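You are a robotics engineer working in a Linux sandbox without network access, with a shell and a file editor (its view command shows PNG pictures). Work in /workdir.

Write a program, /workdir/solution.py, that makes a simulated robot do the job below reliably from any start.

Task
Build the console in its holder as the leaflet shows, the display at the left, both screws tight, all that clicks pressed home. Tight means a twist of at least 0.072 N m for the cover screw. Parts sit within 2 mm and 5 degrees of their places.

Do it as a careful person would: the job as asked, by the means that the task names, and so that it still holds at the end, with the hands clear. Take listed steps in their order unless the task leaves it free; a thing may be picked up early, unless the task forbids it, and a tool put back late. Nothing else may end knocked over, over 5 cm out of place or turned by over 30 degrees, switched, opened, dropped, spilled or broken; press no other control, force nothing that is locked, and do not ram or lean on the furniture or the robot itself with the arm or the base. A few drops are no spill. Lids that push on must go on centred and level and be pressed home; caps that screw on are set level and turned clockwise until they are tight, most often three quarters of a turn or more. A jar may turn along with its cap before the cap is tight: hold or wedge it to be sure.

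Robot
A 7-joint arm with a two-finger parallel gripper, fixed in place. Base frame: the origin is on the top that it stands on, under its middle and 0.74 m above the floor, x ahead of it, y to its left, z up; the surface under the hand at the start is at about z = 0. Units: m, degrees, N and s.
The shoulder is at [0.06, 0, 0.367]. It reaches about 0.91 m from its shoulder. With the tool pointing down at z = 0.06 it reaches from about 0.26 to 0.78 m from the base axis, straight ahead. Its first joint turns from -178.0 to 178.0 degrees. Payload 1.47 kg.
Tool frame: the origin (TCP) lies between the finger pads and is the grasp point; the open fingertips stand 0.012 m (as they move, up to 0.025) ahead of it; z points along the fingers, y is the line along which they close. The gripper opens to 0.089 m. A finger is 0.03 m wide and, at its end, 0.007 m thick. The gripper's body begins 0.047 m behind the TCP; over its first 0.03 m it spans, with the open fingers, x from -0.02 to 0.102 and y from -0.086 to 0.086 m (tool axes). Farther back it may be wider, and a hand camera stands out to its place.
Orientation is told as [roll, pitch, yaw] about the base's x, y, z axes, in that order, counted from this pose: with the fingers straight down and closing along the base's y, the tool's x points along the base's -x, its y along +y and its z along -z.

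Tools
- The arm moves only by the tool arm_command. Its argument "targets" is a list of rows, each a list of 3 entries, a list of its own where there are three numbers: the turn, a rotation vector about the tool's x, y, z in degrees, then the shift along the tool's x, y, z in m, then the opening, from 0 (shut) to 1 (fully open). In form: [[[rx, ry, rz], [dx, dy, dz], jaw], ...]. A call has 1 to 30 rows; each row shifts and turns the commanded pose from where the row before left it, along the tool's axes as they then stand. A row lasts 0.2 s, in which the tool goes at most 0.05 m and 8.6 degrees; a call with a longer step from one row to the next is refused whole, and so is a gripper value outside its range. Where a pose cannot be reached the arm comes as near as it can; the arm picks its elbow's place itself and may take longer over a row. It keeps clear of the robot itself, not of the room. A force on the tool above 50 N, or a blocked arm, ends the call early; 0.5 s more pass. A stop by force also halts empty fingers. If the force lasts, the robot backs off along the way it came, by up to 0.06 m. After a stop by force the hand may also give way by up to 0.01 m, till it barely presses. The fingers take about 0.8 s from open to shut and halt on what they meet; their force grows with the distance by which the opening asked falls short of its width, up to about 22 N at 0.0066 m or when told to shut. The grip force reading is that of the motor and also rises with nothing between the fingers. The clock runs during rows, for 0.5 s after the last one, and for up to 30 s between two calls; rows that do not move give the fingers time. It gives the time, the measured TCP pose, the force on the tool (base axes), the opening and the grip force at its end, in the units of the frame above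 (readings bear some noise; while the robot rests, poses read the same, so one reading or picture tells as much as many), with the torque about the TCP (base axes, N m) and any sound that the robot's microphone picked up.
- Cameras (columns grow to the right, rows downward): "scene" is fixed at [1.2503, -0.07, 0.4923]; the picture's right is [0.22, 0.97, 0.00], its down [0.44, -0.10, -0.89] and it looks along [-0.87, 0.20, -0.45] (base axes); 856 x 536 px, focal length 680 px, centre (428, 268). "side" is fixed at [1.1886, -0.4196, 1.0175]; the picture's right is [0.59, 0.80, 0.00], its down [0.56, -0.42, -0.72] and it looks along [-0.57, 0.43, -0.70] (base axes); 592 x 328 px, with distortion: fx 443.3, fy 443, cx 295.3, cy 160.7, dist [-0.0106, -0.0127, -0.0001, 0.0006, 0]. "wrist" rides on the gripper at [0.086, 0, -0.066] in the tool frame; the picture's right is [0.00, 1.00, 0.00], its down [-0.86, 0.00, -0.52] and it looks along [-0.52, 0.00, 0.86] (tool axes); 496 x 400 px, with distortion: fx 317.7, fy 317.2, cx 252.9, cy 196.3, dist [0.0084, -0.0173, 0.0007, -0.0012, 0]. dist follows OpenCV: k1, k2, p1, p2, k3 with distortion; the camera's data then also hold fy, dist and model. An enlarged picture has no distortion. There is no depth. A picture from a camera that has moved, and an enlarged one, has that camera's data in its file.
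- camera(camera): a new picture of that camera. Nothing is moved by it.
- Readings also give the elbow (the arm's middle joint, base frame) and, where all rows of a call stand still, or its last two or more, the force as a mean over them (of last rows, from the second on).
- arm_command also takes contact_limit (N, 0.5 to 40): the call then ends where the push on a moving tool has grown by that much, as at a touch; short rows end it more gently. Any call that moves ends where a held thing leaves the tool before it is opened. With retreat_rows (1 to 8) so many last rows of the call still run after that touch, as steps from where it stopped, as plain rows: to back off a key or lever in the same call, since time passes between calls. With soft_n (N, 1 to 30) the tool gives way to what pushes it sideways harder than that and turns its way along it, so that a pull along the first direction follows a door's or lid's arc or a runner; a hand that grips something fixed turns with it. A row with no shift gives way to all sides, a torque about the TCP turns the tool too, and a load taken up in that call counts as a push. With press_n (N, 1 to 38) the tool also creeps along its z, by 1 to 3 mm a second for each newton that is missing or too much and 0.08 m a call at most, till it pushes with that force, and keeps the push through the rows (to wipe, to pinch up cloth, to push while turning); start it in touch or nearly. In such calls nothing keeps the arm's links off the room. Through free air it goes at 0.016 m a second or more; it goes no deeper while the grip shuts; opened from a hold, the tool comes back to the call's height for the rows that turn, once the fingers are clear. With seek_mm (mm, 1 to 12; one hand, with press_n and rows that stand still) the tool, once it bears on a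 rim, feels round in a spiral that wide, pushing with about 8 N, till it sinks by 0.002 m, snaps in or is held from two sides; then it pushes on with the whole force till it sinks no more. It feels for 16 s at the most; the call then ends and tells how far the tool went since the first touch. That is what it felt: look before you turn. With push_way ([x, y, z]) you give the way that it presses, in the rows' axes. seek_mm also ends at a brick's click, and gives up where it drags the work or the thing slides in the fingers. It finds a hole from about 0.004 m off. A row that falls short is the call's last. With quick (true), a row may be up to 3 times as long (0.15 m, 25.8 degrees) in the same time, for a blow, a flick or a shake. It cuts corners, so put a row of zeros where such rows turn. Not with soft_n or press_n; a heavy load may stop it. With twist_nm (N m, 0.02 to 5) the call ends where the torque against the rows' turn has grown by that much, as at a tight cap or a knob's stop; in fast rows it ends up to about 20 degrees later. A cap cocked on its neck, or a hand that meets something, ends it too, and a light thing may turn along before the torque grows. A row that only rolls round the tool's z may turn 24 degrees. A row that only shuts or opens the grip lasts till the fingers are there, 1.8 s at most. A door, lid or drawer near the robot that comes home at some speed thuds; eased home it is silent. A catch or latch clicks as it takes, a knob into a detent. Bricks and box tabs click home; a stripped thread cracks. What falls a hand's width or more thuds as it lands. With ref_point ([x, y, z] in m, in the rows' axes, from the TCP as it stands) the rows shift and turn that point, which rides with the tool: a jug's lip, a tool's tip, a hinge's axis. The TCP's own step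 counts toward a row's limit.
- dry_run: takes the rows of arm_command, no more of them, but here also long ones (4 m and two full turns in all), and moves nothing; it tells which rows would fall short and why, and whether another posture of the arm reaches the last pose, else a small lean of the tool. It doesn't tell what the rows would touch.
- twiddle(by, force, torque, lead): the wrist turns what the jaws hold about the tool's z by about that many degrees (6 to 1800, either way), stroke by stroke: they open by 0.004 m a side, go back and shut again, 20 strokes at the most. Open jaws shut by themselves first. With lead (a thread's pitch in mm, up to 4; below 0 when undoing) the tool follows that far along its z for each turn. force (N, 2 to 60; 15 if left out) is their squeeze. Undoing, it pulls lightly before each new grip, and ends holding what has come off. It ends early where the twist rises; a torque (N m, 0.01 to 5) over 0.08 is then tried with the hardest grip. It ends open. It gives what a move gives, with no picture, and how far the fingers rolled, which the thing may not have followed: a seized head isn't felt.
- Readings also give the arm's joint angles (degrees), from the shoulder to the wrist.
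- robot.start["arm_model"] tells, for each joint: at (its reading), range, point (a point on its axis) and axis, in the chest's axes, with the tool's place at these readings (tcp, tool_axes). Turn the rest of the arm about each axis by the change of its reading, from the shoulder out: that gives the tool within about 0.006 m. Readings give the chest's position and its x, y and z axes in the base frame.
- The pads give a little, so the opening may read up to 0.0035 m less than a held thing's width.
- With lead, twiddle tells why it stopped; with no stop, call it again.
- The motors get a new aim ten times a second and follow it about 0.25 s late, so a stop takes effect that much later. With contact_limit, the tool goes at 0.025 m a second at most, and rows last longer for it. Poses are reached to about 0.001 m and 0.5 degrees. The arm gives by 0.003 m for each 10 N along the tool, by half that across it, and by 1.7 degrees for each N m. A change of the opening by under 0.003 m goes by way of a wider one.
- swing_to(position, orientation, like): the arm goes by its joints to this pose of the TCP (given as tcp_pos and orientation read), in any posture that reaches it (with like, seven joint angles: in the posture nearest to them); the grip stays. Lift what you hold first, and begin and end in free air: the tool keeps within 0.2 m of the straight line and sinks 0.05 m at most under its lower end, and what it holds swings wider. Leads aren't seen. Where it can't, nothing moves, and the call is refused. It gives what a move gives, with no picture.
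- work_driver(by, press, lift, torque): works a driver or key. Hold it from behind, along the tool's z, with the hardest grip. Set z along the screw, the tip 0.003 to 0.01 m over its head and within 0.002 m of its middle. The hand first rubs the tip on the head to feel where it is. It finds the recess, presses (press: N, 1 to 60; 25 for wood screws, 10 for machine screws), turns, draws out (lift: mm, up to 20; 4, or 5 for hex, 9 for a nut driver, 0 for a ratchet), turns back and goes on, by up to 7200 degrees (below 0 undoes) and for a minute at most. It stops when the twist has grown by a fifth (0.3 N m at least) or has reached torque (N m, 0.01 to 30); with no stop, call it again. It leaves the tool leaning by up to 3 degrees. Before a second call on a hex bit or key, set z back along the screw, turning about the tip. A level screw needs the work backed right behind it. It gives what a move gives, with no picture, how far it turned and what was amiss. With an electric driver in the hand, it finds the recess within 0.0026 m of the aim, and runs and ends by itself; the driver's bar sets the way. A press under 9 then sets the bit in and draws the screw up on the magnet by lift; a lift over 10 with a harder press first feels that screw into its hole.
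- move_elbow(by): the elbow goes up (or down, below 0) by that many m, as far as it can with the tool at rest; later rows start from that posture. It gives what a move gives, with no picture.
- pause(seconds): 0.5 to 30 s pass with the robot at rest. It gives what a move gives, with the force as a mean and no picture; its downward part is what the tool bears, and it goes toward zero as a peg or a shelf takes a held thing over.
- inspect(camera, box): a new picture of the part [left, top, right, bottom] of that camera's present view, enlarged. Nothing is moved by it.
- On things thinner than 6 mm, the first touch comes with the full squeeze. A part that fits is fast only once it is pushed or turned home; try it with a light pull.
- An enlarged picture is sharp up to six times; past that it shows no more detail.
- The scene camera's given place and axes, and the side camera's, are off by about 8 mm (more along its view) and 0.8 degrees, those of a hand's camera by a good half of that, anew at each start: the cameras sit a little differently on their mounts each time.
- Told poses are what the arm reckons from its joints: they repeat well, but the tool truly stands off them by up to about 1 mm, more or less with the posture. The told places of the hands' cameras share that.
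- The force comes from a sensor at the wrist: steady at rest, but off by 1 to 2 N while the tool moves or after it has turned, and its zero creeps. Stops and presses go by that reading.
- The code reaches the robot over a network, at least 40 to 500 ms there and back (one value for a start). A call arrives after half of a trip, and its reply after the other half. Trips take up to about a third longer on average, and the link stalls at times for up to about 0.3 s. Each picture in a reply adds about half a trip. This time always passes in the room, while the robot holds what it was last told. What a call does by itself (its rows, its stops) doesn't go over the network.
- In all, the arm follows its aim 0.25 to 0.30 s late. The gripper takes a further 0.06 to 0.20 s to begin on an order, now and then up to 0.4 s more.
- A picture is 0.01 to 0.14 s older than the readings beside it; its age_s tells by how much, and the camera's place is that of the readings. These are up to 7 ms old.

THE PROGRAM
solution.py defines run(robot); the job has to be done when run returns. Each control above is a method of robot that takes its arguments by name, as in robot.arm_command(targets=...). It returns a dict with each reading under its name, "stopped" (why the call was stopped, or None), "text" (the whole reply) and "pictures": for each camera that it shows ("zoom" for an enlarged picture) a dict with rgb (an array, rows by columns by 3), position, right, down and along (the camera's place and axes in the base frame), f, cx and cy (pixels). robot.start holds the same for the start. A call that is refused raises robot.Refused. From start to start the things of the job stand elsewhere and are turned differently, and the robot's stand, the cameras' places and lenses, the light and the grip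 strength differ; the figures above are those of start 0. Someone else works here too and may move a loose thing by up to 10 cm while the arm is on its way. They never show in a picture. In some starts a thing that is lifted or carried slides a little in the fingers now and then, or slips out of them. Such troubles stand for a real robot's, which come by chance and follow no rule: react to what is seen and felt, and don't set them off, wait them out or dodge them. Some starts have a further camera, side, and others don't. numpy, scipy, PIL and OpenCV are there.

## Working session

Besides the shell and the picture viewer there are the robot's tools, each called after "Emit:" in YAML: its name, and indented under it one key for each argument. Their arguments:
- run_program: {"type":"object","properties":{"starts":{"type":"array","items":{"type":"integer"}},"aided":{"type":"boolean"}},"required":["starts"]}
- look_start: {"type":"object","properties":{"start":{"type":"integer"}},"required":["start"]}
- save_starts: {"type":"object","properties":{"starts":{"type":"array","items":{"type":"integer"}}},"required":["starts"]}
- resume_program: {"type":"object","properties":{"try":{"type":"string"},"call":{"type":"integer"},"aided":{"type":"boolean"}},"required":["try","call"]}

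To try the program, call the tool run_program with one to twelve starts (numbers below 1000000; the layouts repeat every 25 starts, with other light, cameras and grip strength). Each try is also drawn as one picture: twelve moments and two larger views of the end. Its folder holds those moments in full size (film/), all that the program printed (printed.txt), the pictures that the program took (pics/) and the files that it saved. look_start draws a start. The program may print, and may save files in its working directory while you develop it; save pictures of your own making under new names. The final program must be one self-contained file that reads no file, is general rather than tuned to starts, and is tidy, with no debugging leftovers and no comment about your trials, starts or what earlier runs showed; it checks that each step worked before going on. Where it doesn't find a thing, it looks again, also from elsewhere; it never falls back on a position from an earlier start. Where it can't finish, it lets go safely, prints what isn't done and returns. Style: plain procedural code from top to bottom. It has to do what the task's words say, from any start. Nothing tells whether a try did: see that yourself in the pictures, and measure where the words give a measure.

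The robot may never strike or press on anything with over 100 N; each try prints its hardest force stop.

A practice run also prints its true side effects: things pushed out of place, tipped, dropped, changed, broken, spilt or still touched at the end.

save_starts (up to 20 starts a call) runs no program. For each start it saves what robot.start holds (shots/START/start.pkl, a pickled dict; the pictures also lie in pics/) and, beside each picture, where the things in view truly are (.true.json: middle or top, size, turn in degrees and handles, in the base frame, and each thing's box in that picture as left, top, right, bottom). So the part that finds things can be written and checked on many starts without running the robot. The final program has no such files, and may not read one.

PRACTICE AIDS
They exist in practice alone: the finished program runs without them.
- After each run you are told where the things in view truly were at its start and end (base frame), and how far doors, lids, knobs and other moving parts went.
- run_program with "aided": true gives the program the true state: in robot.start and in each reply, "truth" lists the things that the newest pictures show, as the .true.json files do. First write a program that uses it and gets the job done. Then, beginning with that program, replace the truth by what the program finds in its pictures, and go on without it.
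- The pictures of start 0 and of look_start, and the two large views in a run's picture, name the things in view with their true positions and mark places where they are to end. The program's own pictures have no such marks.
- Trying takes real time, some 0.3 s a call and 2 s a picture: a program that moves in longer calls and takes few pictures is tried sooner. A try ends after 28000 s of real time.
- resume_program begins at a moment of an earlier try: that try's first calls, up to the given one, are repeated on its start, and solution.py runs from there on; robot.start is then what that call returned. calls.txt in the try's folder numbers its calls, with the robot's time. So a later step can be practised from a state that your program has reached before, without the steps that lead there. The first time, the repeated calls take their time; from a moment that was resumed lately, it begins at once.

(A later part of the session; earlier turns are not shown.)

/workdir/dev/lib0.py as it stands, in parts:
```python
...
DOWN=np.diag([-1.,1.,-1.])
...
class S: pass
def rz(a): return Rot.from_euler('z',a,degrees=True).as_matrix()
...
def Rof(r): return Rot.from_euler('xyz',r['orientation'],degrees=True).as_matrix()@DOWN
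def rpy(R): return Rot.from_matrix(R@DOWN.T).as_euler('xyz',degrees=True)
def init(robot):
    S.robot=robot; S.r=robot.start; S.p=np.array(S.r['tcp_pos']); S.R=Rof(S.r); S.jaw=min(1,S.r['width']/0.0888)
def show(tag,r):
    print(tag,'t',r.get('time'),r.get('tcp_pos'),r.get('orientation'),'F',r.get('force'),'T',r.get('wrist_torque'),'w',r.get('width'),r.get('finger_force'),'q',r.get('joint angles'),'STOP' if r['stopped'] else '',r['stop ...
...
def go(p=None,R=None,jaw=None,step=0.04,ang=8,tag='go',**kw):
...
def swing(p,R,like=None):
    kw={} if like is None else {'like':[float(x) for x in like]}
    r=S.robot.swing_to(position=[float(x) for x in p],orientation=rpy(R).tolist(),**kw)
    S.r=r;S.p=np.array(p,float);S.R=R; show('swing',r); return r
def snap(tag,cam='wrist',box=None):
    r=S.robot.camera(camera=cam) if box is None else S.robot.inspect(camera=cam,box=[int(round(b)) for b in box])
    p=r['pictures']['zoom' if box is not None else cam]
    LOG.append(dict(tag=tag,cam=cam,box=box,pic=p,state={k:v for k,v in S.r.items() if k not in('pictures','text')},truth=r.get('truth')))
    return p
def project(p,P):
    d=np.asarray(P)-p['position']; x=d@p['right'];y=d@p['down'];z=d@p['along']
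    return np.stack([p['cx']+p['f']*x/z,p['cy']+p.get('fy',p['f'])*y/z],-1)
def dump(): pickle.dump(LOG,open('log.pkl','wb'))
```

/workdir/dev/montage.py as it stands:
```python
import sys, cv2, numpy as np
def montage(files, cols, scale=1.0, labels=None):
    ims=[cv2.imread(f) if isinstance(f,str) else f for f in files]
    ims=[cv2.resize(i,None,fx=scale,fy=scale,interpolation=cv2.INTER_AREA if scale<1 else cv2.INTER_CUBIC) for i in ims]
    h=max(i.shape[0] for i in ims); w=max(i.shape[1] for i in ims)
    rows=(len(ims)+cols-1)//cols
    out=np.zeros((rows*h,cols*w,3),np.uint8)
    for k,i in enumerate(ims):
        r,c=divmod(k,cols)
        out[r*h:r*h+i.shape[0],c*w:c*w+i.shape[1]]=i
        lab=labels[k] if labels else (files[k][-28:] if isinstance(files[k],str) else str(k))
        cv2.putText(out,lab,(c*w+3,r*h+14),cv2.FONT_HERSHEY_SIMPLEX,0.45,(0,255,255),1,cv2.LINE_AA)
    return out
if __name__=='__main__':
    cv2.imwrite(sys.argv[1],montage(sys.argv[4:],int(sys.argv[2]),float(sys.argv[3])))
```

```bash
cd /workdir; d=$(ls -d runs/* | tail -1); echo $d; cat $d/printed.txt
```

```text
runs/004_start3
go t 1.9 [0.4007, -0.3307, 0.1195] [0.1, -0.1, -0.1] F [0.4, 0.1, -0.1] T [-0.02, 0.06, -0.01] w 0.0889 0.0 q [-39.9, 21.6, -4.1, 127.5, 3.2, 31.0, 133.6]   {"joints allow a turn about the tool's z of": [80.0, -350.0]}
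time: 1.9
tcp_pos: [0.4007, -0.3307, 0.1195]
orientation: [0.1, -0.1, -0.1]
force: [0.4, 0.1, -0.1]
wrist_torque: [-0.02, 0.06, -0.01]
width: 0.0889
finger_force: 0.0
joint angles: [-39.9, 21.6, -4.1, 127.5, 3.2, 31.0, 133.6]
elbow: [0.178, -0.1028, 0.6199]
joints allow a turn about the tool's z of: [80.0, -350.0]
chest position: [0.0, -0.0, 0.3671]
chest axes: [[1.0, 0.0, 0.0], [0.0, 1.0, 0.0], [0.0, 0.0, 1.0]] [] 1.2045726776123047
taken dict_keys(['stopped', 'text', 'taken', 'truth', 'pictures']) 1.956712007522583
go t 3.5 [0.4004, -0.3303, 0.1197] [0.0, -0.1, -0.1] F [0.2, -0.1, 0.1] T [0.02, 0.04, -0.01] w 0.0889 0.1 q [-39.8, 21.5, -4.2, 127.7, 3.0, 30.8, 133.8]   {'mean force': [0.18, -0.04, 0.04], "joints allow a turn about the tool's z of": [80.0, -350.0]}
go t 4.5 [0.4004, -0.3303, 0.1197] [0.0, -0.1, -0.1] F [0.2, 0.0, 0.0] T [0.02, 0.04, -0.01] w 0.0889 0.1 q [-39.8, 21.5, -4.2, 127.7, 3.0, 30.8, 133.8]   {'mean force': [0.2, -0.02, 0.03], "joints allow a turn about the tool's z of": [80.0, -350.0]}
go t 7.5 [0.4004, -0.3303, 0.1197] [0.0, -0.1, -0.1] F [0.1, -0.1, -0.1] T [0.01, 0.03, 0.0] w 0.0619 0.0 q [-39.8, 21.5, -4.2, 127.7, 3.0, 30.8, 133.8]   {'mean force': [0.24, -0.09, -0.02], "joints allow a turn about the tool's z of": [80.0, -350.0]}
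go t 9.9 [0.4004, -0.3303, 0.1196] [0.0, -0.1, -0.1] F [0.1, -0.1, 0.0] T [0.02, 0.02, 0.01] w 0.0399 0.1 q [-39.8, 21.5, -4.2, 127.7, 3.0, 30.8, 133.8]   {'mean force': [0.13, -0.08, -0.02], "joints allow a turn about the tool's z of": [80.0, -350.0]}
go t 12.3 [0.4004, -0.3303, 0.1196] [0.0, -0.1, -0.1] F [0.2, 0.1, 0.0] T [0.0, 0.05, 0.01] w 0.0179 0.0 q [-39.8, 21.5, -4.2, 127.7, 3.0, 30.8, 133.8]   {'mean force': [0.12, -0.04, 0.0], "joints allow a turn about the tool's z of": [80.0, -350.0]}
go t 14.6 [0.4004, -0.3302, 0.1195] [0.0, -0.1, -0.1] F [-0.1, 0.2, 0.1] T [-0.02, 0.0, 0.0] w 0.0 22.6 q [-39.8, 21.5, -4.2, 127.7, 3.0, 30.8, 133.8]   {'mean force': [0.01, 0.07, 0.01], "joints allow a turn about the tool's z of": [80.0, -350.0]}
go t 19.8 [0.4005, -0.3304, 0.12] [0.1, -0.2, 90.2] F [-0.9, -1.3, -2.1] T [0.2, -0.14, -0.01] w 0.0 22.2 q [-56.6, 22.0, 12.1, 127.3, -8.5, 31.6, 51.7]   {"joints allow a turn about the tool's z of": [170.0, -260.0]}
go t 21.7 [0.4002, -0.3306, 0.1199] [0.1, -0.2, 90.0] F [-0.8, -1.3, -1.9] T [0.19, -0.11, -0.01] w 0.0889 0.0 q [-56.5, 22.0, 12.0, 127.3, -8.4, 31.6, 51.9]   {'mean force': [-0.75, -1.29, -1.98], "joints allow a turn about the tool's z of": [170.0, -260.0]}
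go t 23.6 [0.4002, -0.3306, 0.1198] [0.1, -0.2, 90.0] F [-0.7, -1.2, -2.0] T [0.18, -0.09, 0.0] w 0.0627 0.1 q [-56.5, 22.1, 12.0, 127.3, -8.4, 31.6, 51.9]   {'mean force': [-0.77, -1.29, -2.0], "joints allow a turn about the tool's z of": [170.0, -260.0]}
go t 25.6 [0.4002, -0.3306, 0.1198] [0.1, -0.2, 90.0] F [-0.8, -1.4, -1.9] T [0.2, -0.11, -0.01] w 0.0395 0.0 q [-56.5, 22.1, 12.0, 127.3, -8.4, 31.6, 51.9]   {'mean force': [-0.8, -1.23, -2.03], "joints allow a turn about the tool's z of": [170.0, -260.0]}
go t 27.5 [0.4002, -0.3306, 0.1197] [0.1, -0.2, 90.0] F [-0.9, -1.3, -1.9] T [0.2, -0.14, -0.01] w 0.0175 0.1 q [-56.5, 22.1, 12.0, 127.3, -8.4, 31.6, 51.9]   {'mean force': [-0.89, -1.28, -2.01], "joints allow a turn about the tool's z of": [170.0, -260.0]}
go t 29.5 [0.4002, -0.3306, 0.1197] [0.1, -0.2, 90.0] F [-1.0, -1.4, -2.1] T [0.2, -0.15, -0.01] w 0.0 22.7 q [-56.5, 22.1, 12.0, 127.3, -8.4, 31.6, 51.9]   {'mean force': [-0.94, -1.31, -2.03], "joints allow a turn about the tool's z of": [170.0, -260.0]}
33.301557540893555
go t 32.3 [0.4002, -0.3306, 0.1196] [0.1, -0.2, 90.0] F [-0.8, -1.2, -2.1] T [0.18, -0.12, 0.0] w 0.0889 0.1 q [-56.5, 22.1, 12.0, 127.3, -8.4, 31.6, 51.9]   {'mean force': [-0.83, -1.3, -2.18], "joints allow a turn about the tool's z of": [170.0, -260.0]}
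go t 33.4 [0.4002, -0.3306, 0.1196] [0.1, -0.2, 90.0] F [-0.8, -1.2, -2.2] T [0.19, -0.12, 0.0] w 0.0889 0.1 q [-56.5, 22.1, 12.0, 127.3, -8.4, 31.6, 51.9]   {"joints allow a turn about the tool's z of": [170.0, -260.0]}
go t 34.4 [0.4013, -0.3303, 0.1202] [0.1, -0.2, 90.0] F [-1.1, -1.3, -2.4] T [0.2, -0.17, -0.02] w 0.0889 0.1 q [-56.5, 22.0, 12.1, 127.2, -8.4, 31.8, 51.9]   {"joints allow a turn about the tool's z of": [170.0, -260.0]}
go t 35.5 [0.4012, -0.3303, 0.1201] [0.1, -0.2, 90.0] F [-1.0, -1.2, -2.2] T [0.18, -0.15, -0.02] w 0.0889 0.1 q [-56.5, 22.0, 12.1, 127.2, -8.4, 31.8, 51.9]   {"joints allow a turn about the tool's z of": [170.0, -260.0]}
go t 36.5 [0.4012, -0.3303, 0.1202] [0.1, -0.2, 90.0] F [-1.0, -1.3, -2.0] T [0.18, -0.14, -0.02] w 0.0889 0.0 q [-56.5, 22.0, 12.1, 127.2, -8.4, 31.8, 51.9]   {'mean force': [-1.04, -1.26, -2.04], "joints allow a turn about the tool's z of": [170.0, -260.0]}
go t 37.5 [0.4011, -0.3303, 0.1202] [0.1, -0.2, 90.0] F [-1.0, -1.3, -2.0] T [0.18, -0.15, -0.01] w 0.0889 0.0 q [-56.5, 22.0, 12.1, 127.2, -8.4, 31.8, 51.9]   {'mean force': [-1.07, -1.24, -1.94], "joints allow a turn about the tool's z of": [170.0, -260.0]}
go t 38.6 [0.4011, -0.3303, 0.1201] [0.1, -0.2, 90.0] F [-1.1, -1.2, -2.1] T [0.17, -0.16, -0.01] w 0.0889 0.0 q [-56.5, 22.0, 12.1, 127.2, -8.4, 31.8, 51.9]   {'mean force': [-1.03, -1.26, -1.95], "joints allow a turn about the tool's z of": [170.0, -260.0]}
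pause t 40.4 [0.4012, -0.3303, 0.1202] [0.1, -0.2, 90.0] F [-1.0, -1.2, -2.2] T [0.16, -0.14, -0.02] w 0.0889 0.1 q [-56.5, 22.0, 12.1, 127.2, -8.4, 31.8, 51.9]   {'mean force': [-1.02, -1.26, -2.06]}
[0.158, 0.011, 0.02] {'stopped': None, 'text': "would fall short: row 5 (row 5: the arm would meet the robot's body; short by 0.08 m and 17.0 degrees; no clear posture reaches the last pose from here)", 'would fall short': "row 5 (row 5: the arm would meet the robot's body; short by 0.08 m and 17.0 degrees; no clear posture reaches the last pose from here)", 'truth': [{'name': 'console shell', 'centre': [0.435, 0.062, 0.013], 'size': [0.27, 0.052, 0.026], 'yaw': -177.0, 'tilt': 0, 'foot_top_z': [0.0, 0.026]}, {'name': 'display board', 'centre': [0.254, -0.014, 0.008], 'size': [0.09, 0.04, 0.017], 'yaw': 176.0, 'tilt': 0, 'foot_top_z': [0.0, 0.017]}, {'name': 'key board', 'centre': [0.348, -0.24, 0.017], 'size': [0.104, 0.04, 0.033], 'yaw': 177.0, 'tilt': 0, 'foot_top_z': [0.0, 0.033]}, {'name': 'console cover', 'centre': [0.722, -0.197, 0.013], 'size': [0.277, 0.059, 0.025], 'yaw': -45.0, 'tilt': 0, 'foot_top_z': [0.0, 0.025]}, {'name': 'green button', 'centre': [0.471, -0.256, 0.011], 'size': [0.014, 0.014, 0.021], 'yaw': -110.0, 'tilt': 0, 'foot_top_z': [0.0, 0.021]}, {'name': 'yellow button', 'centre': [0.587, -0.045, 0.011], 'size': [0.014, 0.014, 0.021], 'yaw': -164.0, 'tilt': 0, 'foot_top_z': [0.0, 0.021]}, {'name': 'red button', 'centre': [0.39, -0.155, 0.011], 'size': [0.014, 0.014, 0.021], 'yaw': 33.0, 'tilt': 0, 'foot_top_z': [0.0, 0.021]}, {'name': 'cover screw', 'centre': [0.591, -0.292, 0.009], 'size': [0.009, 0.009, 0.018], 'yaw': 1.0, 'tilt': 0, 'foot_top_z': [0.0, 0.018]}, {'name': 'cover screw', 'centre': [0.629, -0.319, 0.009], 'size': [0.009, 0.009, 0.018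], 'yaw': 44.0, 'tilt': 0, 'foot_top_z': [0.0, 0.018]}, {'name': 'beeper', 'centre': [0.323, 0.187, 0.008], 'size': [0.013, 0.013, 0.016], 'yaw': -77.0, 'tilt': 0, 'foot_top_z': [0.0, 0.016]}, {'name': 'display window', 'centre': [0.258, 0.234, 0.005], 'size': [0.072, 0.034, 0.01], 'yaw': -126.0, 'tilt': 0, 'foot_top_z': [0.0, 0.01]}, {'name': 'speed knob', 'centre': [0.666, -0.027, 0.008], 'size': [0.024, 0.024, 0.016], 'yaw': -2.0, 'tilt': 0, 'foot_top_z': [0.0, 0.016]}, {'name': 'safety tag', 'centre': [0.539, -0.313, 0.012], 'size': [0.019, 0.018, 0.024], 'yaw': -91.0, 'tilt': 0, 'foot_top_z': [0.0, 0.024]}], 'pictures': {}}
[0.2, 0.0, 0.02] {'stopped': None, 'text': "would fall short: row 4 (row 4: the arm would meet the robot's body; short by 0.068 m and 16.0 degrees; no clear posture reaches the last pose from here; it does with the tool turned by [0.0, 30.0, 0.0] degrees about the base axes)", 'would fall short': "row 4 (row 4: the arm would meet the robot's body; short by 0.068 m and 16.0 degrees; no clear posture reaches the last pose from here; it does with the tool turned by [0.0, 30.0, 0.0] degrees about the base axes)", 'truth': [{'name': 'console shell', 'centre': [0.435, 0.062, 0.013], 'size': [0.27, 0.052, 0.026], 'yaw': -177.0, 'tilt': 0, 'foot_top_z': [0.0, 0.026]}, {'name': 'display board', 'centre': [0.254, -0.014, 0.008], 'size': [0.09, 0.04, 0.017], 'yaw': 176.0, 'tilt': 0, 'foot_top_z': [0.0, 0.017]}, {'name': 'key board', 'centre': [0.348, -0.24, 0.017], 'size': [0.104, 0.04, 0.033], 'yaw': 177.0, 'tilt': 0, 'foot_top_z': [0.0, 0.033]}, {'name': 'console cover', 'centre': [0.722, -0.197, 0.013], 'size': [0.277, 0.059, 0.025], 'yaw': -45.0, 'tilt': 0, 'foot_top_z': [0.0, 0.025]}, {'name': 'green button', 'centre': [0.471, -0.256, 0.011], 'size': [0.014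, 0.014, 0.021], 'yaw': -110.0, 'tilt': 0, 'foot_top_z': [0.0, 0.021]}, {'name': 'yellow button', 'centre': [0.587, -0.045, 0.011], 'size': [0.014, 0.014, 0.021], 'yaw': -164.0, 'tilt': 0, 'foot_top_z': [0.0, 0.021]}, {'name': 'red button', 'centre': [0.39, -0.155, 0.011], 'size': [0.014, 0.014, 0.021], 'yaw': 33.0, 'tilt': 0, 'foot_top_z': [0.0, 0.021]}, {'name': 'cover screw', 'centre': [0.591, -0.292, 0.009], 'size': [0.009, 0.009, 0.018], 'yaw': 1.0, 'tilt': 0, 'foot_top_z': [0.0, 0.018]}, {'name': 'cover screw', 'centre': [0.629, -0.319, 0.009], 'size': [0.009, 0.009, 0.018], 'yaw': 44.0, 'tilt': 0, 'foot_top_z': [0.0, 0.018]}, {'name': 'beeper', 'centre': [0.323, 0.187, 0.008], 'size': [0.013, 0.013, 0.016], 'yaw': -77.0, 'tilt': 0, 'foot_top_z': [0.0, 0.016]}, {'name': 'display window', 'centre': [0.258, 0.234, 0.005], 'size': [0.072, 0.034, 0.01], 'yaw': -126.0, 'tilt': 0, 'foot_top_z': [0.0, 0.01]}, {'name': 'speed knob', 'centre': [0.666, -0.027, 0.008], 'size': [0.024, 0.024, 0.016], 'yaw': -2.0, 'tilt': 0, 'foot_top_z': [0.0, 0.016]}, {'name': 'safety tag', 'centre': [0.539, -0.313, 0.012], 'size': [0.019, 0.018, 0.024], 'yaw': -91.0, 'tilt': 0, 'foot_top_z': [0.0, 0.024]}], 'pictures': {}}
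[0.254, -0.014, 0.02] {'stopped': None, 'text': 'every row is in reach', 'every row is in reach': '', 'truth': [{'name': 'console shell', 'centre': [0.435, 0.062, 0.013], 'size': [0.27, 0.052, 0.026], 'yaw': -177.0, 'tilt': 0, 'foot_top_z': [0.0, 0.026]}, {'name': 'display board', 'centre': [0.254, -0.014, 0.008], 'size': [0.09, 0.04, 0.017], 'yaw': 176.0, 'tilt': 0, 'foot_top_z': [0.0, 0.017]}, {'name': 'key board', 'centre': [0.348, -0.24, 0.017], 'size': [0.104, 0.04, 0.033], 'yaw': 177.0, 'tilt': 0, 'foot_top_z': [0.0, 0.033]}, {'name': 'console cover', 'centre': [0.722, -0.197, 0.013], 'size': [0.277, 0.059, 0.025], 'yaw': -45.0, 'tilt': 0, 'foot_top_z': [0.0, 0.025]}, {'name': 'green button', 'centre': [0.471, -0.256, 0.011], 'size': [0.014, 0.014, 0.021], 'yaw': -110.0, 'tilt': 0, 'foot_top_z': [0.0, 0.021]}, {'name': 'yellow button', 'centre': [0.587, -0.045, 0.011], 'size': [0.014, 0.014, 0.021], 'yaw': -164.0, 'tilt': 0, 'foot_top_z': [0.0, 0.021]}, {'name': 'red button', 'centre': [0.39, -0.155, 0.011], 'size': [0.014, 0.014, 0.021], 'yaw': 33.0, 'tilt': 0, 'foot_top_z': [0.0, 0.021]}, {'name': 'cover screw', 'centre': [0.591, -0.292, 0.009], 'size': [0.009, 0.009, 0.018], 'yaw': 1.0, 'tilt': 0, 'foot_top_z': [0.0, 0.018]}, {'name': 'cover screw', 'centre': [0.629, -0.319, 0.009], 'size': [0.009, 0.009, 0.018], 'yaw': 44.0, 'tilt': 0, 'foot_top_z': [0.0, 0.018]}, {'name': 'beeper', 'centre': [0.323, 0.187, 0.008], 'size': [0.013, 0.013, 0.016], 'yaw': -77.0, 'tilt': 0, 'foot_top_z': [0.0, 0.016]}, {'name': 'display window', 'centre': [0.258, 0.234, 0.005], 'size': [0.072, 0.034, 0.01], 'yaw': -126.0, 'tilt': 0, 'foot_top_z': [0.0, 0.01]}, {'name': 'speed knob', 'centre': [0.666, -0.027, 0.008], 'size': [0.024, 0.024, 0.016], 'yaw': -2.0, 'tilt': 0, 'foot_top_z':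 [0.0, 0.016]}, {'name': 'safety tag', 'centre': [0.539, -0.313, 0.012], 'size': [0.019, 0.018, 0.024], 'yaw': -91.0, 'tilt': 0, 'foot_top_z': [0.0, 0.024]}], 'pictures': {}}
[0.3, 0, 0.02] {'stopped': None, 'text': 'every row is in reach', 'every row is in reach': '', 'truth': [{'name': 'console shell', 'centre': [0.435, 0.062, 0.013], 'size': [0.27, 0.052, 0.026], 'yaw': -177.0, 'tilt': 0, 'foot_top_z': [0.0, 0.026]}, {'name': 'display board', 'centre': [0.254, -0.014, 0.008], 'size': [0.09, 0.04, 0.017], 'yaw': 176.0, 'tilt': 0, 'foot_top_z': [0.0, 0.017]}, {'name': 'key board', 'centre': [0.348, -0.24, 0.017], 'size': [0.104, 0.04, 0.033], 'yaw': 177.0, 'tilt': 0, 'foot_top_z': [0.0, 0.033]}, {'name': 'console cover', 'centre': [0.722, -0.197, 0.013], 'size': [0.277, 0.059, 0.025], 'yaw': -45.0, 'tilt': 0, 'foot_top_z': [0.0, 0.025]}, {'name': 'green button', 'centre': [0.471, -0.256, 0.011], 'size': [0.014, 0.014, 0.021], 'yaw': -110.0, 'tilt': 0, 'foot_top_z': [0.0, 0.021]}, {'name': 'yellow button', 'centre': [0.587, -0.045, 0.011], 'size': [0.014, 0.014, 0.021], 'yaw': -164.0, 'tilt': 0, 'foot_top_z': [0.0, 0.021]}, {'name': 'red button', 'centre': [0.39, -0.155, 0.011], 'size': [0.014, 0.014, 0.021], 'yaw': 33.0, 'tilt': 0, 'foot_top_z': [0.0, 0.021]}, {'name': 'cover screw', 'centre': [0.591, -0.292, 0.009], 'size': [0.009, 0.009, 0.018], 'yaw': 1.0, 'tilt': 0, 'foot_top_z': [0.0, 0.018]}, {'name': 'cover screw', 'centre': [0.629, -0.319, 0.009], 'size': [0.009, 0.009, 0.018], 'yaw': 44.0, 'tilt': 0, 'foot_top_z': [0.0, 0.018]}, {'name': 'beeper', 'centre': [0.323, 0.187, 0.008], 'size': [0.013, 0.013, 0.016], 'yaw': -77.0, 'tilt': 0, 'foot_top_z': [0.0, 0.016]}, {'name': 'display window', 'centre': [0.258, 0.234, 0.005], 'size': [0.072, 0.034, 0.01], 'yaw': -126.0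, 'tilt': 0, 'foot_top_z': [0.0, 0.01]}, {'name': 'speed knob', 'centre': [0.666, -0.027, 0.008], 'size': [0.024, 0.024, 0.016], 'yaw': -2.0, 'tilt': 0, 'foot_top_z': [0.0, 0.016]}, {'name': 'safety tag', 'centre': [0.539, -0.313, 0.012], 'size': [0.019, 0.018, 0.024], 'yaw': -91.0, 'tilt': 0, 'foot_top_z': [0.0, 0.024]}], 'pictures': {}}
[0.87, -0.06, 0.02] {'stopped': None, 'text': 'would fall short: row 5, 6 (row 5: the arm is stretched; short by 0.025 m and 4.0 degrees; no clear posture reaches the last pose from here)', 'would fall short': 'row 5, 6 (row 5: the arm is stretched; short by 0.025 m and 4.0 degrees; no clear posture reaches the last pose from here)', 'truth': [{'name': 'console shell', 'centre': [0.435, 0.062, 0.013], 'size': [0.27, 0.052, 0.026], 'yaw': -177.0, 'tilt': 0, 'foot_top_z': [0.0, 0.026]}, {'name': 'display board', 'centre': [0.254, -0.014, 0.008], 'size': [0.09, 0.04, 0.017], 'yaw': 176.0, 'tilt': 0, 'foot_top_z': [0.0, 0.017]}, {'name': 'key board', 'centre': [0.348, -0.24, 0.017], 'size': [0.104, 0.04, 0.033], 'yaw': 177.0, 'tilt': 0, 'foot_top_z': [0.0, 0.033]}, {'name': 'console cover', 'centre': [0.722, -0.197, 0.013], 'size': [0.277, 0.059, 0.025], 'yaw': -45.0, 'tilt': 0, 'foot_top_z': [0.0, 0.025]}, {'name': 'green button', 'centre': [0.471, -0.256, 0.011], 'size': [0.014, 0.014, 0.021], 'yaw': -110.0, 'tilt': 0, 'foot_top_z': [0.0, 0.021]}, {'name': 'yellow button', 'centre': [0.587, -0.045, 0.011], 'size': [0.014, 0.014, 0.021], 'yaw': -164.0, 'tilt': 0, 'foot_top_z': [0.0, 0.021]}, {'name': 'red button', 'centre': [0.39, -0.155, 0.011], 'size': [0.014, 0.014, 0.021], 'yaw': 33.0, 'tilt': 0, 'foot_top_z': [0.0, 0.021]}, {'name': 'cover screw', 'centre': [0.591, -0.292, 0.009], 'size': [0.009, 0.009, 0.018], 'yaw': 1.0, 'tilt': 0,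 'foot_top_z': [0.0, 0.018]}, {'name': 'cover screw', 'centre': [0.629, -0.319, 0.009], 'size': [0.009, 0.009, 0.018], 'yaw': 44.0, 'tilt': 0, 'foot_top_z': [0.0, 0.018]}, {'name': 'beeper', 'centre': [0.323, 0.187, 0.008], 'size': [0.013, 0.013, 0.016], 'yaw': -77.0, 'tilt': 0, 'foot_top_z': [0.0, 0.016]}, {'name': 'display window', 'centre': [0.258, 0.234, 0.005], 'size': [0.072, 0.034, 0.01], 'yaw': -126.0, 'tilt': 0, 'foot_top_z': [0.0, 0.01]}, {'name': 'speed knob', 'centre': [0.666, -0.027, 0.008], 'size': [0.024, 0.024, 0.016], 'yaw': -2.0, 'tilt': 0, 'foot_top_z': [0.0, 0.016]}, {'name': 'safety tag', 'centre': [0.539, -0.313, 0.012], 'size': [0.019, 0.018, 0.024], 'yaw': -91.0, 'tilt': 0, 'foot_top_z': [0.0, 0.024]}], 'pictures': {}}
[0.83, 0, 0.02] {'stopped': None, 'text': 'would fall short: row 6 (row 6: the arm is stretched; short by 0.067 m and 11.0 degrees; no clear posture reaches the last pose from here)', 'would fall short': 'row 6 (row 6: the arm is stretched; short by 0.067 m and 11.0 degrees; no clear posture reaches the last pose from here)', 'truth': [{'name': 'console shell', 'centre': [0.435, 0.062, 0.013], 'size': [0.27, 0.052, 0.026], 'yaw': -177.0, 'tilt': 0, 'foot_top_z': [0.0, 0.026]}, {'name': 'display board', 'centre': [0.254, -0.014, 0.008], 'size': [0.09, 0.04, 0.017], 'yaw': 176.0, 'tilt': 0, 'foot_top_z': [0.0, 0.017]}, {'name': 'key board', 'centre': [0.348, -0.24, 0.017], 'size': [0.104, 0.04, 0.033], 'yaw': 177.0, 'tilt': 0, 'foot_top_z': [0.0, 0.033]}, {'name': 'console cover', 'centre': [0.722, -0.197, 0.013], 'size': [0.277, 0.059, 0.025], 'yaw': -45.0, 'tilt': 0, 'foot_top_z': [0.0, 0.025]}, {'name': 'green button', 'centre': [0.471, -0.256, 0.011], 'size': [0.014, 0.014, 0.021], 'yaw': -110.0, 'tilt': 0, 'foot_top_z': [0.0, 0.021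]}, {'name': 'yellow button', 'centre': [0.587, -0.045, 0.011], 'size': [0.014, 0.014, 0.021], 'yaw': -164.0, 'tilt': 0, 'foot_top_z': [0.0, 0.021]}, {'name': 'red button', 'centre': [0.39, -0.155, 0.011], 'size': [0.014, 0.014, 0.021], 'yaw': 33.0, 'tilt': 0, 'foot_top_z': [0.0, 0.021]}, {'name': 'cover screw', 'centre': [0.591, -0.292, 0.009], 'size': [0.009, 0.009, 0.018], 'yaw': 1.0, 'tilt': 0, 'foot_top_z': [0.0, 0.018]}, {'name': 'cover screw', 'centre': [0.629, -0.319, 0.009], 'size': [0.009, 0.009, 0.018], 'yaw': 44.0, 'tilt': 0, 'foot_top_z': [0.0, 0.018]}, {'name': 'beeper', 'centre': [0.323, 0.187, 0.008], 'size': [0.013, 0.013, 0.016], 'yaw': -77.0, 'tilt': 0, 'foot_top_z': [0.0, 0.016]}, {'name': 'display window', 'centre': [0.258, 0.234, 0.005], 'size': [0.072, 0.034, 0.01], 'yaw': -126.0, 'tilt': 0, 'foot_top_z': [0.0, 0.01]}, {'name': 'speed knob', 'centre': [0.666, -0.027, 0.008], 'size': [0.024, 0.024, 0.016], 'yaw': -2.0, 'tilt': 0, 'foot_top_z': [0.0, 0.016]}, {'name': 'safety tag', 'centre': [0.539, -0.313, 0.012], 'size': [0.019, 0.018, 0.024], 'yaw': -91.0, 'tilt': 0, 'foot_top_z': [0.0, 0.024]}], 'pictures': {}}
[0.07, -0.135, 0.03] {'stopped': None, 'text': "would fall short: row 3, 4 (row 3: the arm would meet the robot's body; short by 0.025 m and 6.0 degrees; no clear posture reaches the last pose from here)", 'would fall short': "row 3, 4 (row 3: the arm would meet the robot's body; short by 0.025 m and 6.0 degrees; no clear posture reaches the last pose from here)", 'truth': [{'name': 'console shell', 'centre': [0.435, 0.062, 0.013], 'size': [0.27, 0.052, 0.026], 'yaw': -177.0, 'tilt': 0, 'foot_top_z': [0.0, 0.026]}, {'name': 'display board', 'centre': [0.254, -0.014, 0.008], 'size': [0.09, 0.04, 0.017], 'yaw': 176.0, 'tilt': 0, 'foot_top_z':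 [0.0, 0.017]}, {'name': 'key board', 'centre': [0.348, -0.24, 0.017], 'size': [0.104, 0.04, 0.033], 'yaw': 177.0, 'tilt': 0, 'foot_top_z': [0.0, 0.033]}, {'name': 'console cover', 'centre': [0.722, -0.197, 0.013], 'size': [0.277, 0.059, 0.025], 'yaw': -45.0, 'tilt': 0, 'foot_top_z': [0.0, 0.025]}, {'name': 'green button', 'centre': [0.471, -0.256, 0.011], 'size': [0.014, 0.014, 0.021], 'yaw': -110.0, 'tilt': 0, 'foot_top_z': [0.0, 0.021]}, {'name': 'yellow button', 'centre': [0.587, -0.045, 0.011], 'size': [0.014, 0.014, 0.021], 'yaw': -164.0, 'tilt': 0, 'foot_top_z': [0.0, 0.021]}, {'name': 'red button', 'centre': [0.39, -0.155, 0.011], 'size': [0.014, 0.014, 0.021], 'yaw': 33.0, 'tilt': 0, 'foot_top_z': [0.0, 0.021]}, {'name': 'cover screw', 'centre': [0.591, -0.292, 0.009], 'size': [0.009, 0.009, 0.018], 'yaw': 1.0, 'tilt': 0, 'foot_top_z': [0.0, 0.018]}, {'name': 'cover screw', 'centre': [0.629, -0.319, 0.009], 'size': [0.009, 0.009, 0.018], 'yaw': 44.0, 'tilt': 0, 'foot_top_z': [0.0, 0.018]}, {'name': 'beeper', 'centre': [0.323, 0.187, 0.008], 'size': [0.013, 0.013, 0.016], 'yaw': -77.0, 'tilt': 0, 'foot_top_z': [0.0, 0.016]}, {'name': 'display window', 'centre': [0.258, 0.234, 0.005], 'size': [0.072, 0.034, 0.01], 'yaw': -126.0, 'tilt': 0, 'foot_top_z': [0.0, 0.01]}, {'name': 'speed knob', 'centre': [0.666, -0.027, 0.008], 'size': [0.024, 0.024, 0.016], 'yaw': -2.0, 'tilt': 0, 'foot_top_z': [0.0, 0.016]}, {'name': 'safety tag', 'centre': [0.539, -0.313, 0.012], 'size': [0.019, 0.018, 0.024], 'yaw': -91.0, 'tilt': 0, 'foot_top_z': [0.0, 0.024]}], 'pictures': {}}
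```

```bash
cd /workdir && cat > dev/showlog.py <<'E'
import sys,pickle,cv2,re,glob
sys.path.insert(0,'/workdir/dev')
from montage import montage
run=sorted(glob.glob(f'/workdir/runs/{sys.argv[1]}*'))[-1]
L=pickle.load(open(run+'/log.pkl','rb'))
sel=[l for l in L if re.search(sys.argv[2],l['tag'])]
print([l['tag'] for l in sel])
cv2.imwrite('/workdir/view/'+(sys.argv[5] if len(sys.argv)>5 else 'm1')+'.jpg',montage([l['pic']['rgb'][:,:,::-1].copy() for l in sel],int(sys.argv[3]),float(sys.argv[4]),[l['tag'] for l in sel]),[1,92])
E
python3 dev/showlog.py 004 'handall|hand0|hand90_(1|0.2)' 2 0.9; python3 dev/showlog.py 004 'fingz?(1|0.45|0.2|0)$' 4 0.9 m2
```

```text
['hand0_1', 'hand0_0', 'handall0', 'hand90_1', 'hand90_0.2', 'handall90']
['fing1', 'fingz1', 'fing0.45', 'fingz0.45', 'fing0.2', 'fingz0.2', 'fing0', 'fingz0']
```

View /workdir/view/m1.jpg

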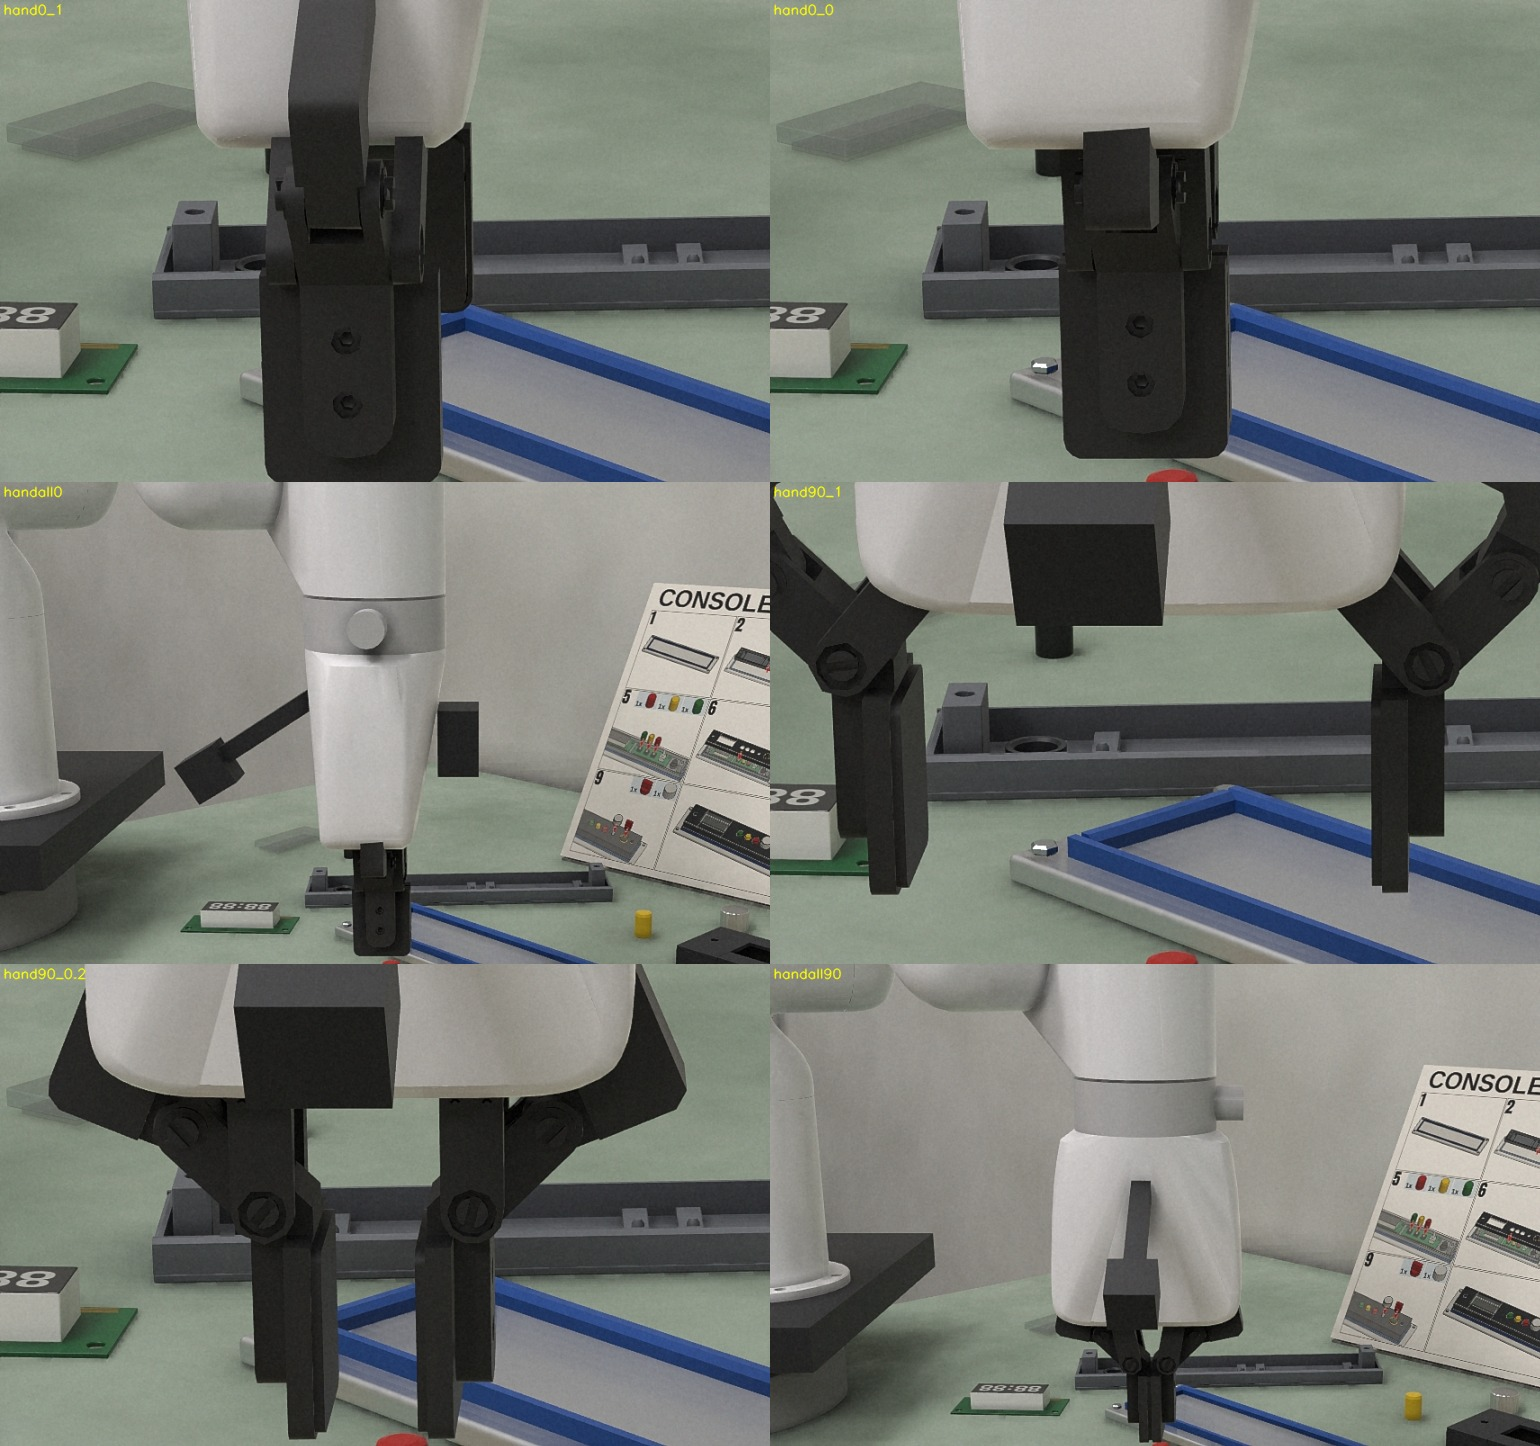

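View /workdir/view/m2.jpg

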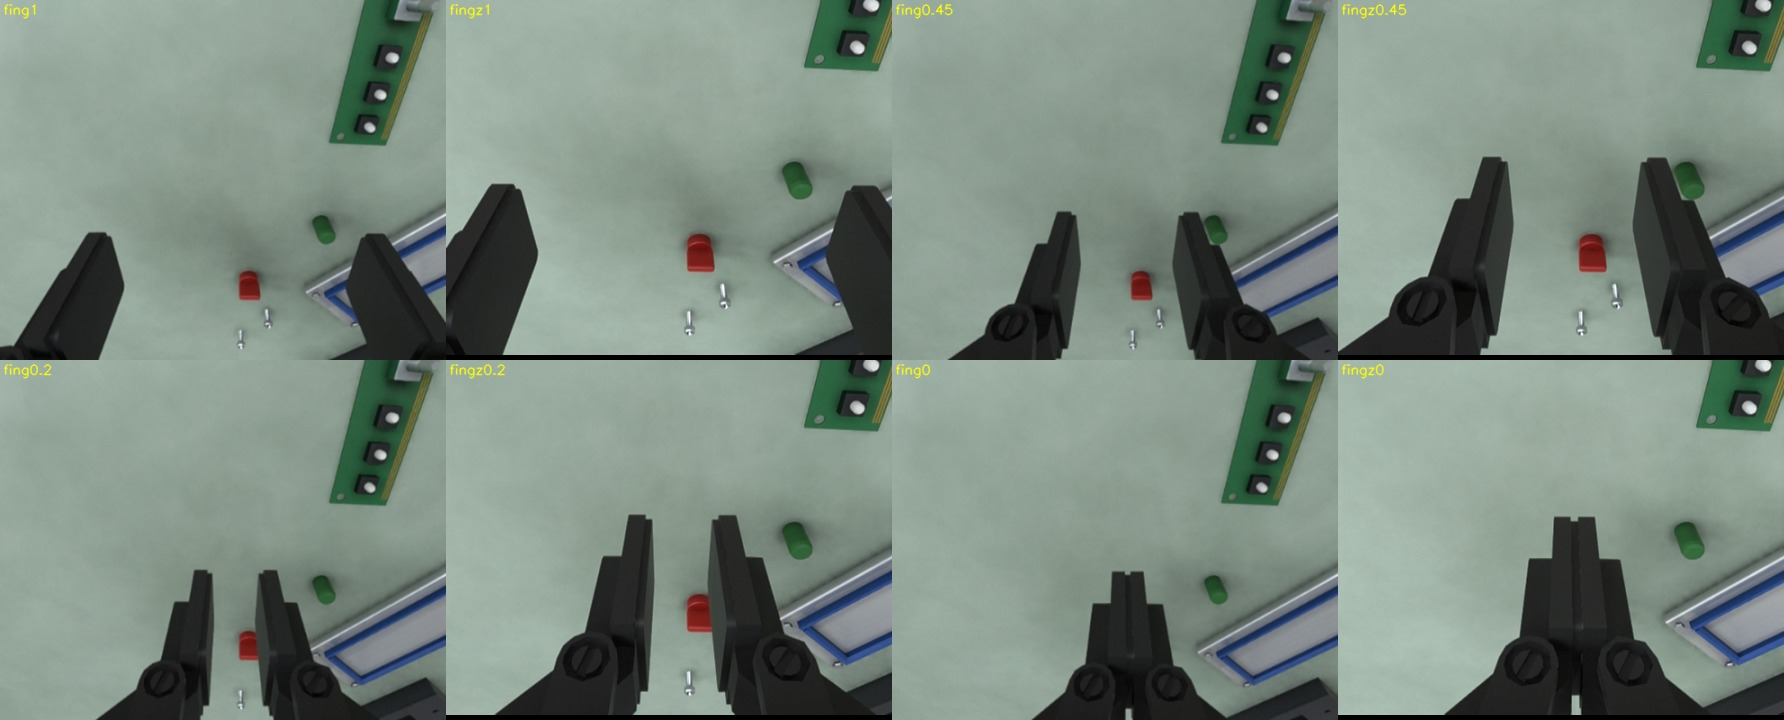

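```bash
cd /workdir && cat >> dev/lib0.py <<'E'
def rodr(a,t):
    K=np.array([[0,-a[2],a[1]],[a[2],0,-a[0]],[-a[1],a[0],0]]); return np.eye(3)+np.sin(t)*K+(1-np.cos(t))*K@K
def fk(q):
    m=S.robot.start['arm_model'] if not hasattr(S,'m') else S.m
    R=np.eye(3);t=np.array([0,0,0.367]);P=[];A=[]
    for i in range(7):
        a=np.array(m['axis'][i]);a/=np.linalg.norm(a);p=np.array(m['point'][i])
        P.append(R@p+t);A.append(R@a)
        Q=rodr(a,np.radians(q[i]-m['at'][i])); t=t+R@(p-Q@p);R=R@Q
    return R@np.array(m['tcp'])+t,R@np.array(m['tool_axes']).T,np.array(P),np.array(A)
def ik(p,R,q=None):
    if q is None:
        a=np.degrees(np.arctan2(p[1],p[0]-0.06)); yaw=rpy(R)[2]
        q=np.array([a,20,0,120,0,40,(a-yaw+180+180)%360-180.])
    q=np.array(q,float)
    for i in range(100):
        c,Q,P,A=fk(q)
        e=np.r_[p-c,0.3*Rot.from_matrix(R@Q.T).as_rotvec()]
        if np.linalg.norm(e)<1e-5: return q
        J=np.r_[np.cross(A,c-P).T,0.3*A.T]; J[:,2]=0
        d=np.degrees(J.T@np.linalg.solve(J@J.T+1e-4*np.eye(6),e)); q+=d*min(1,15/np.abs(d).max())
    return None
CAM=np.array([0.086,0,-0.066])
def zoom_on(tag,P,half):
    w=S.robot.start['pictures']['wrist']; R0=Rof(S.robot.start); Q=Rof(S.r)@R0.T
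    c=dict(w); c['position']=np.array(S.r['tcp_pos'])+Q@(w['position']-S.robot.start['tcp_pos'])
    for k in('right','down','along'): c[k]=Q@w[k]
    u,v=project(c,P); h=half*c['f']/((P-c['position'])@c['along'])
    return snap(tag,'wrist',[max(0,u-h*1.24),max(0,v-h),min(496,u+h*1.24),min(400,v+h)])
def truth(name,k=0):
    return [t for t in S.robot.start['truth'] if t['name']==name][k]
E
sed -i "s/^def show(tag,r):/def show(tag,r):\n    if tag in('go','swing') and not r['stopped'] and not getattr(S,'loud',0): return/" dev/lib0.py
cat > dev/e2.py <<'E'
def run(robot):
    init(robot)
    sc=robot.start['pictures']['scene']
    jobs=[('console shell',[-0.105,-0.015,0.095],0.036),('display board',[0],0.045),('key board',[-0.025,0.028],0.032),('beeper',[0],0.016),('display window',[0],0.04),('speed knob',[0],0.02),('safety tag',[0],0.02),('red button',[0],0.017),('console cover',[-0.085,0.02,0.1],0.04)]
    for name,offs,half in jobs:
        t=truth(name); c=np.array(t['centre']); ax=rz(t['yaw'])[:,0]
        a=np.degrees(np.arctan2(c[1],c[0]-0.06))
        for j,o in enumerate(offs):
            P=c+o*ax; u,v=project(sc,P); h=max(35,1.1*half*sc['f']/((P-sc['position'])@sc['along']))
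            try: snap(f"{name}_s{j}",'scene',[max(0,u-1.6*h),max(0,v-h),min(856,u+1.6*h),min(536,v+h)])
            except robot.Refused as e: print(e)
        for k in range(4):
            yaw=t['yaw']+90*k
            R=rz(yaw)@DOWN
            for j,o in enumerate(offs):
                P=c+o*ax
                p=P-R@np.array([0.035,0,0.075] if k%2 else [0.0,0,0.06])
                q=ik(p,R)
                if q is None or abs(q[6])>172: print('skip',name,k); continue
                try:
                    if j==0:
                        go([S.p[0],S.p[1],0.15]); swing([p[0],p[1],0.15],R,q)
                    go(p,R)
                    zoom_on(f"{name}_{k}_{j}",P,half)
                except robot.Refused as e: print(name,k,e)
    dump()
E
cat dev/lib0.py dev/e2.py > solution.py
```

```text
(no output)
```

Emit:
run_program:
  starts: [8]
  aided: true

```text
start 8: the program ran to its end; ended at 268 s after 184 calls; force stops 0; side effects: none; picture: runs/005_start8/film.png
truly, at the start (base frame, m): console shell middle [0.683, 0.171, 0.013], turned 48.0 degrees; display board middle [0.596, 0.264, 0.008], turned -58.0 degrees; key board middle [0.589, 0.429, 0.017], turned -94.0 degrees; console cover middle [0.411, -0.107, 0.013], turned 41.0 degrees; green button middle [0.261, 0.035, 0.011], turned -87.0 degrees; yellow button middle [0.197, -0.055, 0.011], turned -148.0 degrees; red button middle [0.549, 0.066, 0.011], turned 143.0 degrees; cover screw middle [0.223, -0.078, 0.009], turned 94.0 degrees; beeper middle [0.685, 0.3, 0.008], turned 130.0 degrees; display window middle [0.405, 0.338, 0.005], turned 58.0 degrees; speed knob middle [0.414, 0.242, 0.008], turned 4.0 degrees; safety tag middle [0.459, 0.217, 0.012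], turned 58.0 degrees; console leaflet middle [0.678, -0.145, 0.133], turned -135.0 degrees; cross screwdriver middle [0.423, -0.209, 0.015], turned 46.0 degrees
truly, at the end (base frame, m): console shell middle [0.683, 0.171, 0.013], turned 48.0 degrees; display board middle [0.596, 0.264, 0.008], turned -58.0 degrees; key board middle [0.589, 0.429, 0.017], turned -94.0 degrees; console cover middle [0.411, -0.107, 0.013], turned 41.0 degrees; green button middle [0.261, 0.035, 0.011], turned -87.0 degrees; yellow button middle [0.197, -0.055, 0.011], turned -148.0 degrees; red button middle [0.549, 0.066, 0.011], turned 143.0 degrees; cover screw middle [0.223, -0.078, 0.009], turned 94.0 degrees; beeper middle [0.685, 0.3, 0.008], turned 130.0 degrees; display window middle [0.405, 0.338, 0.005], turned 58.0 degrees; speed knob middle [0.414, 0.242, 0.008], turned 4.0 degrees; safety tag middle [0.459, 0.217, 0.012], turned 58.0 degrees; console leaflet middle [0.678, -0.145, 0.133], turned -135.0 degrees; cross screwdriver middle [0.423, -0.209, 0.015], turned 46.0 degrees
skip console shell 0
skip console shell 2
skip console shell 3
skip display board 1
skip beeper 3
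```

```bash
cd /workdir; python3 dev/showlog.py 005 'shell_[0-9]' 3 1.2;  python3 dev/showlog.py 005 '_s' 3 0.75 m2
```

```text
['console shell_0_0', 'console shell_0_1', 'console shell_1_0', 'console shell_1_1', 'console shell_1_2', 'console shell_2_0', 'console shell_2_1', 'console shell_3_0', 'console shell_3_1']
['console shell_s0', 'console shell_s1', 'console shell_s2', 'display board_s0', 'key board_s0', 'key board_s1', 'beeper_s0', 'display window_s0', 'speed knob_s0', 'safety tag_s0', 'red button_s0', 'console cover_s0', 'console cover_s1', 'console cover_s2']
```

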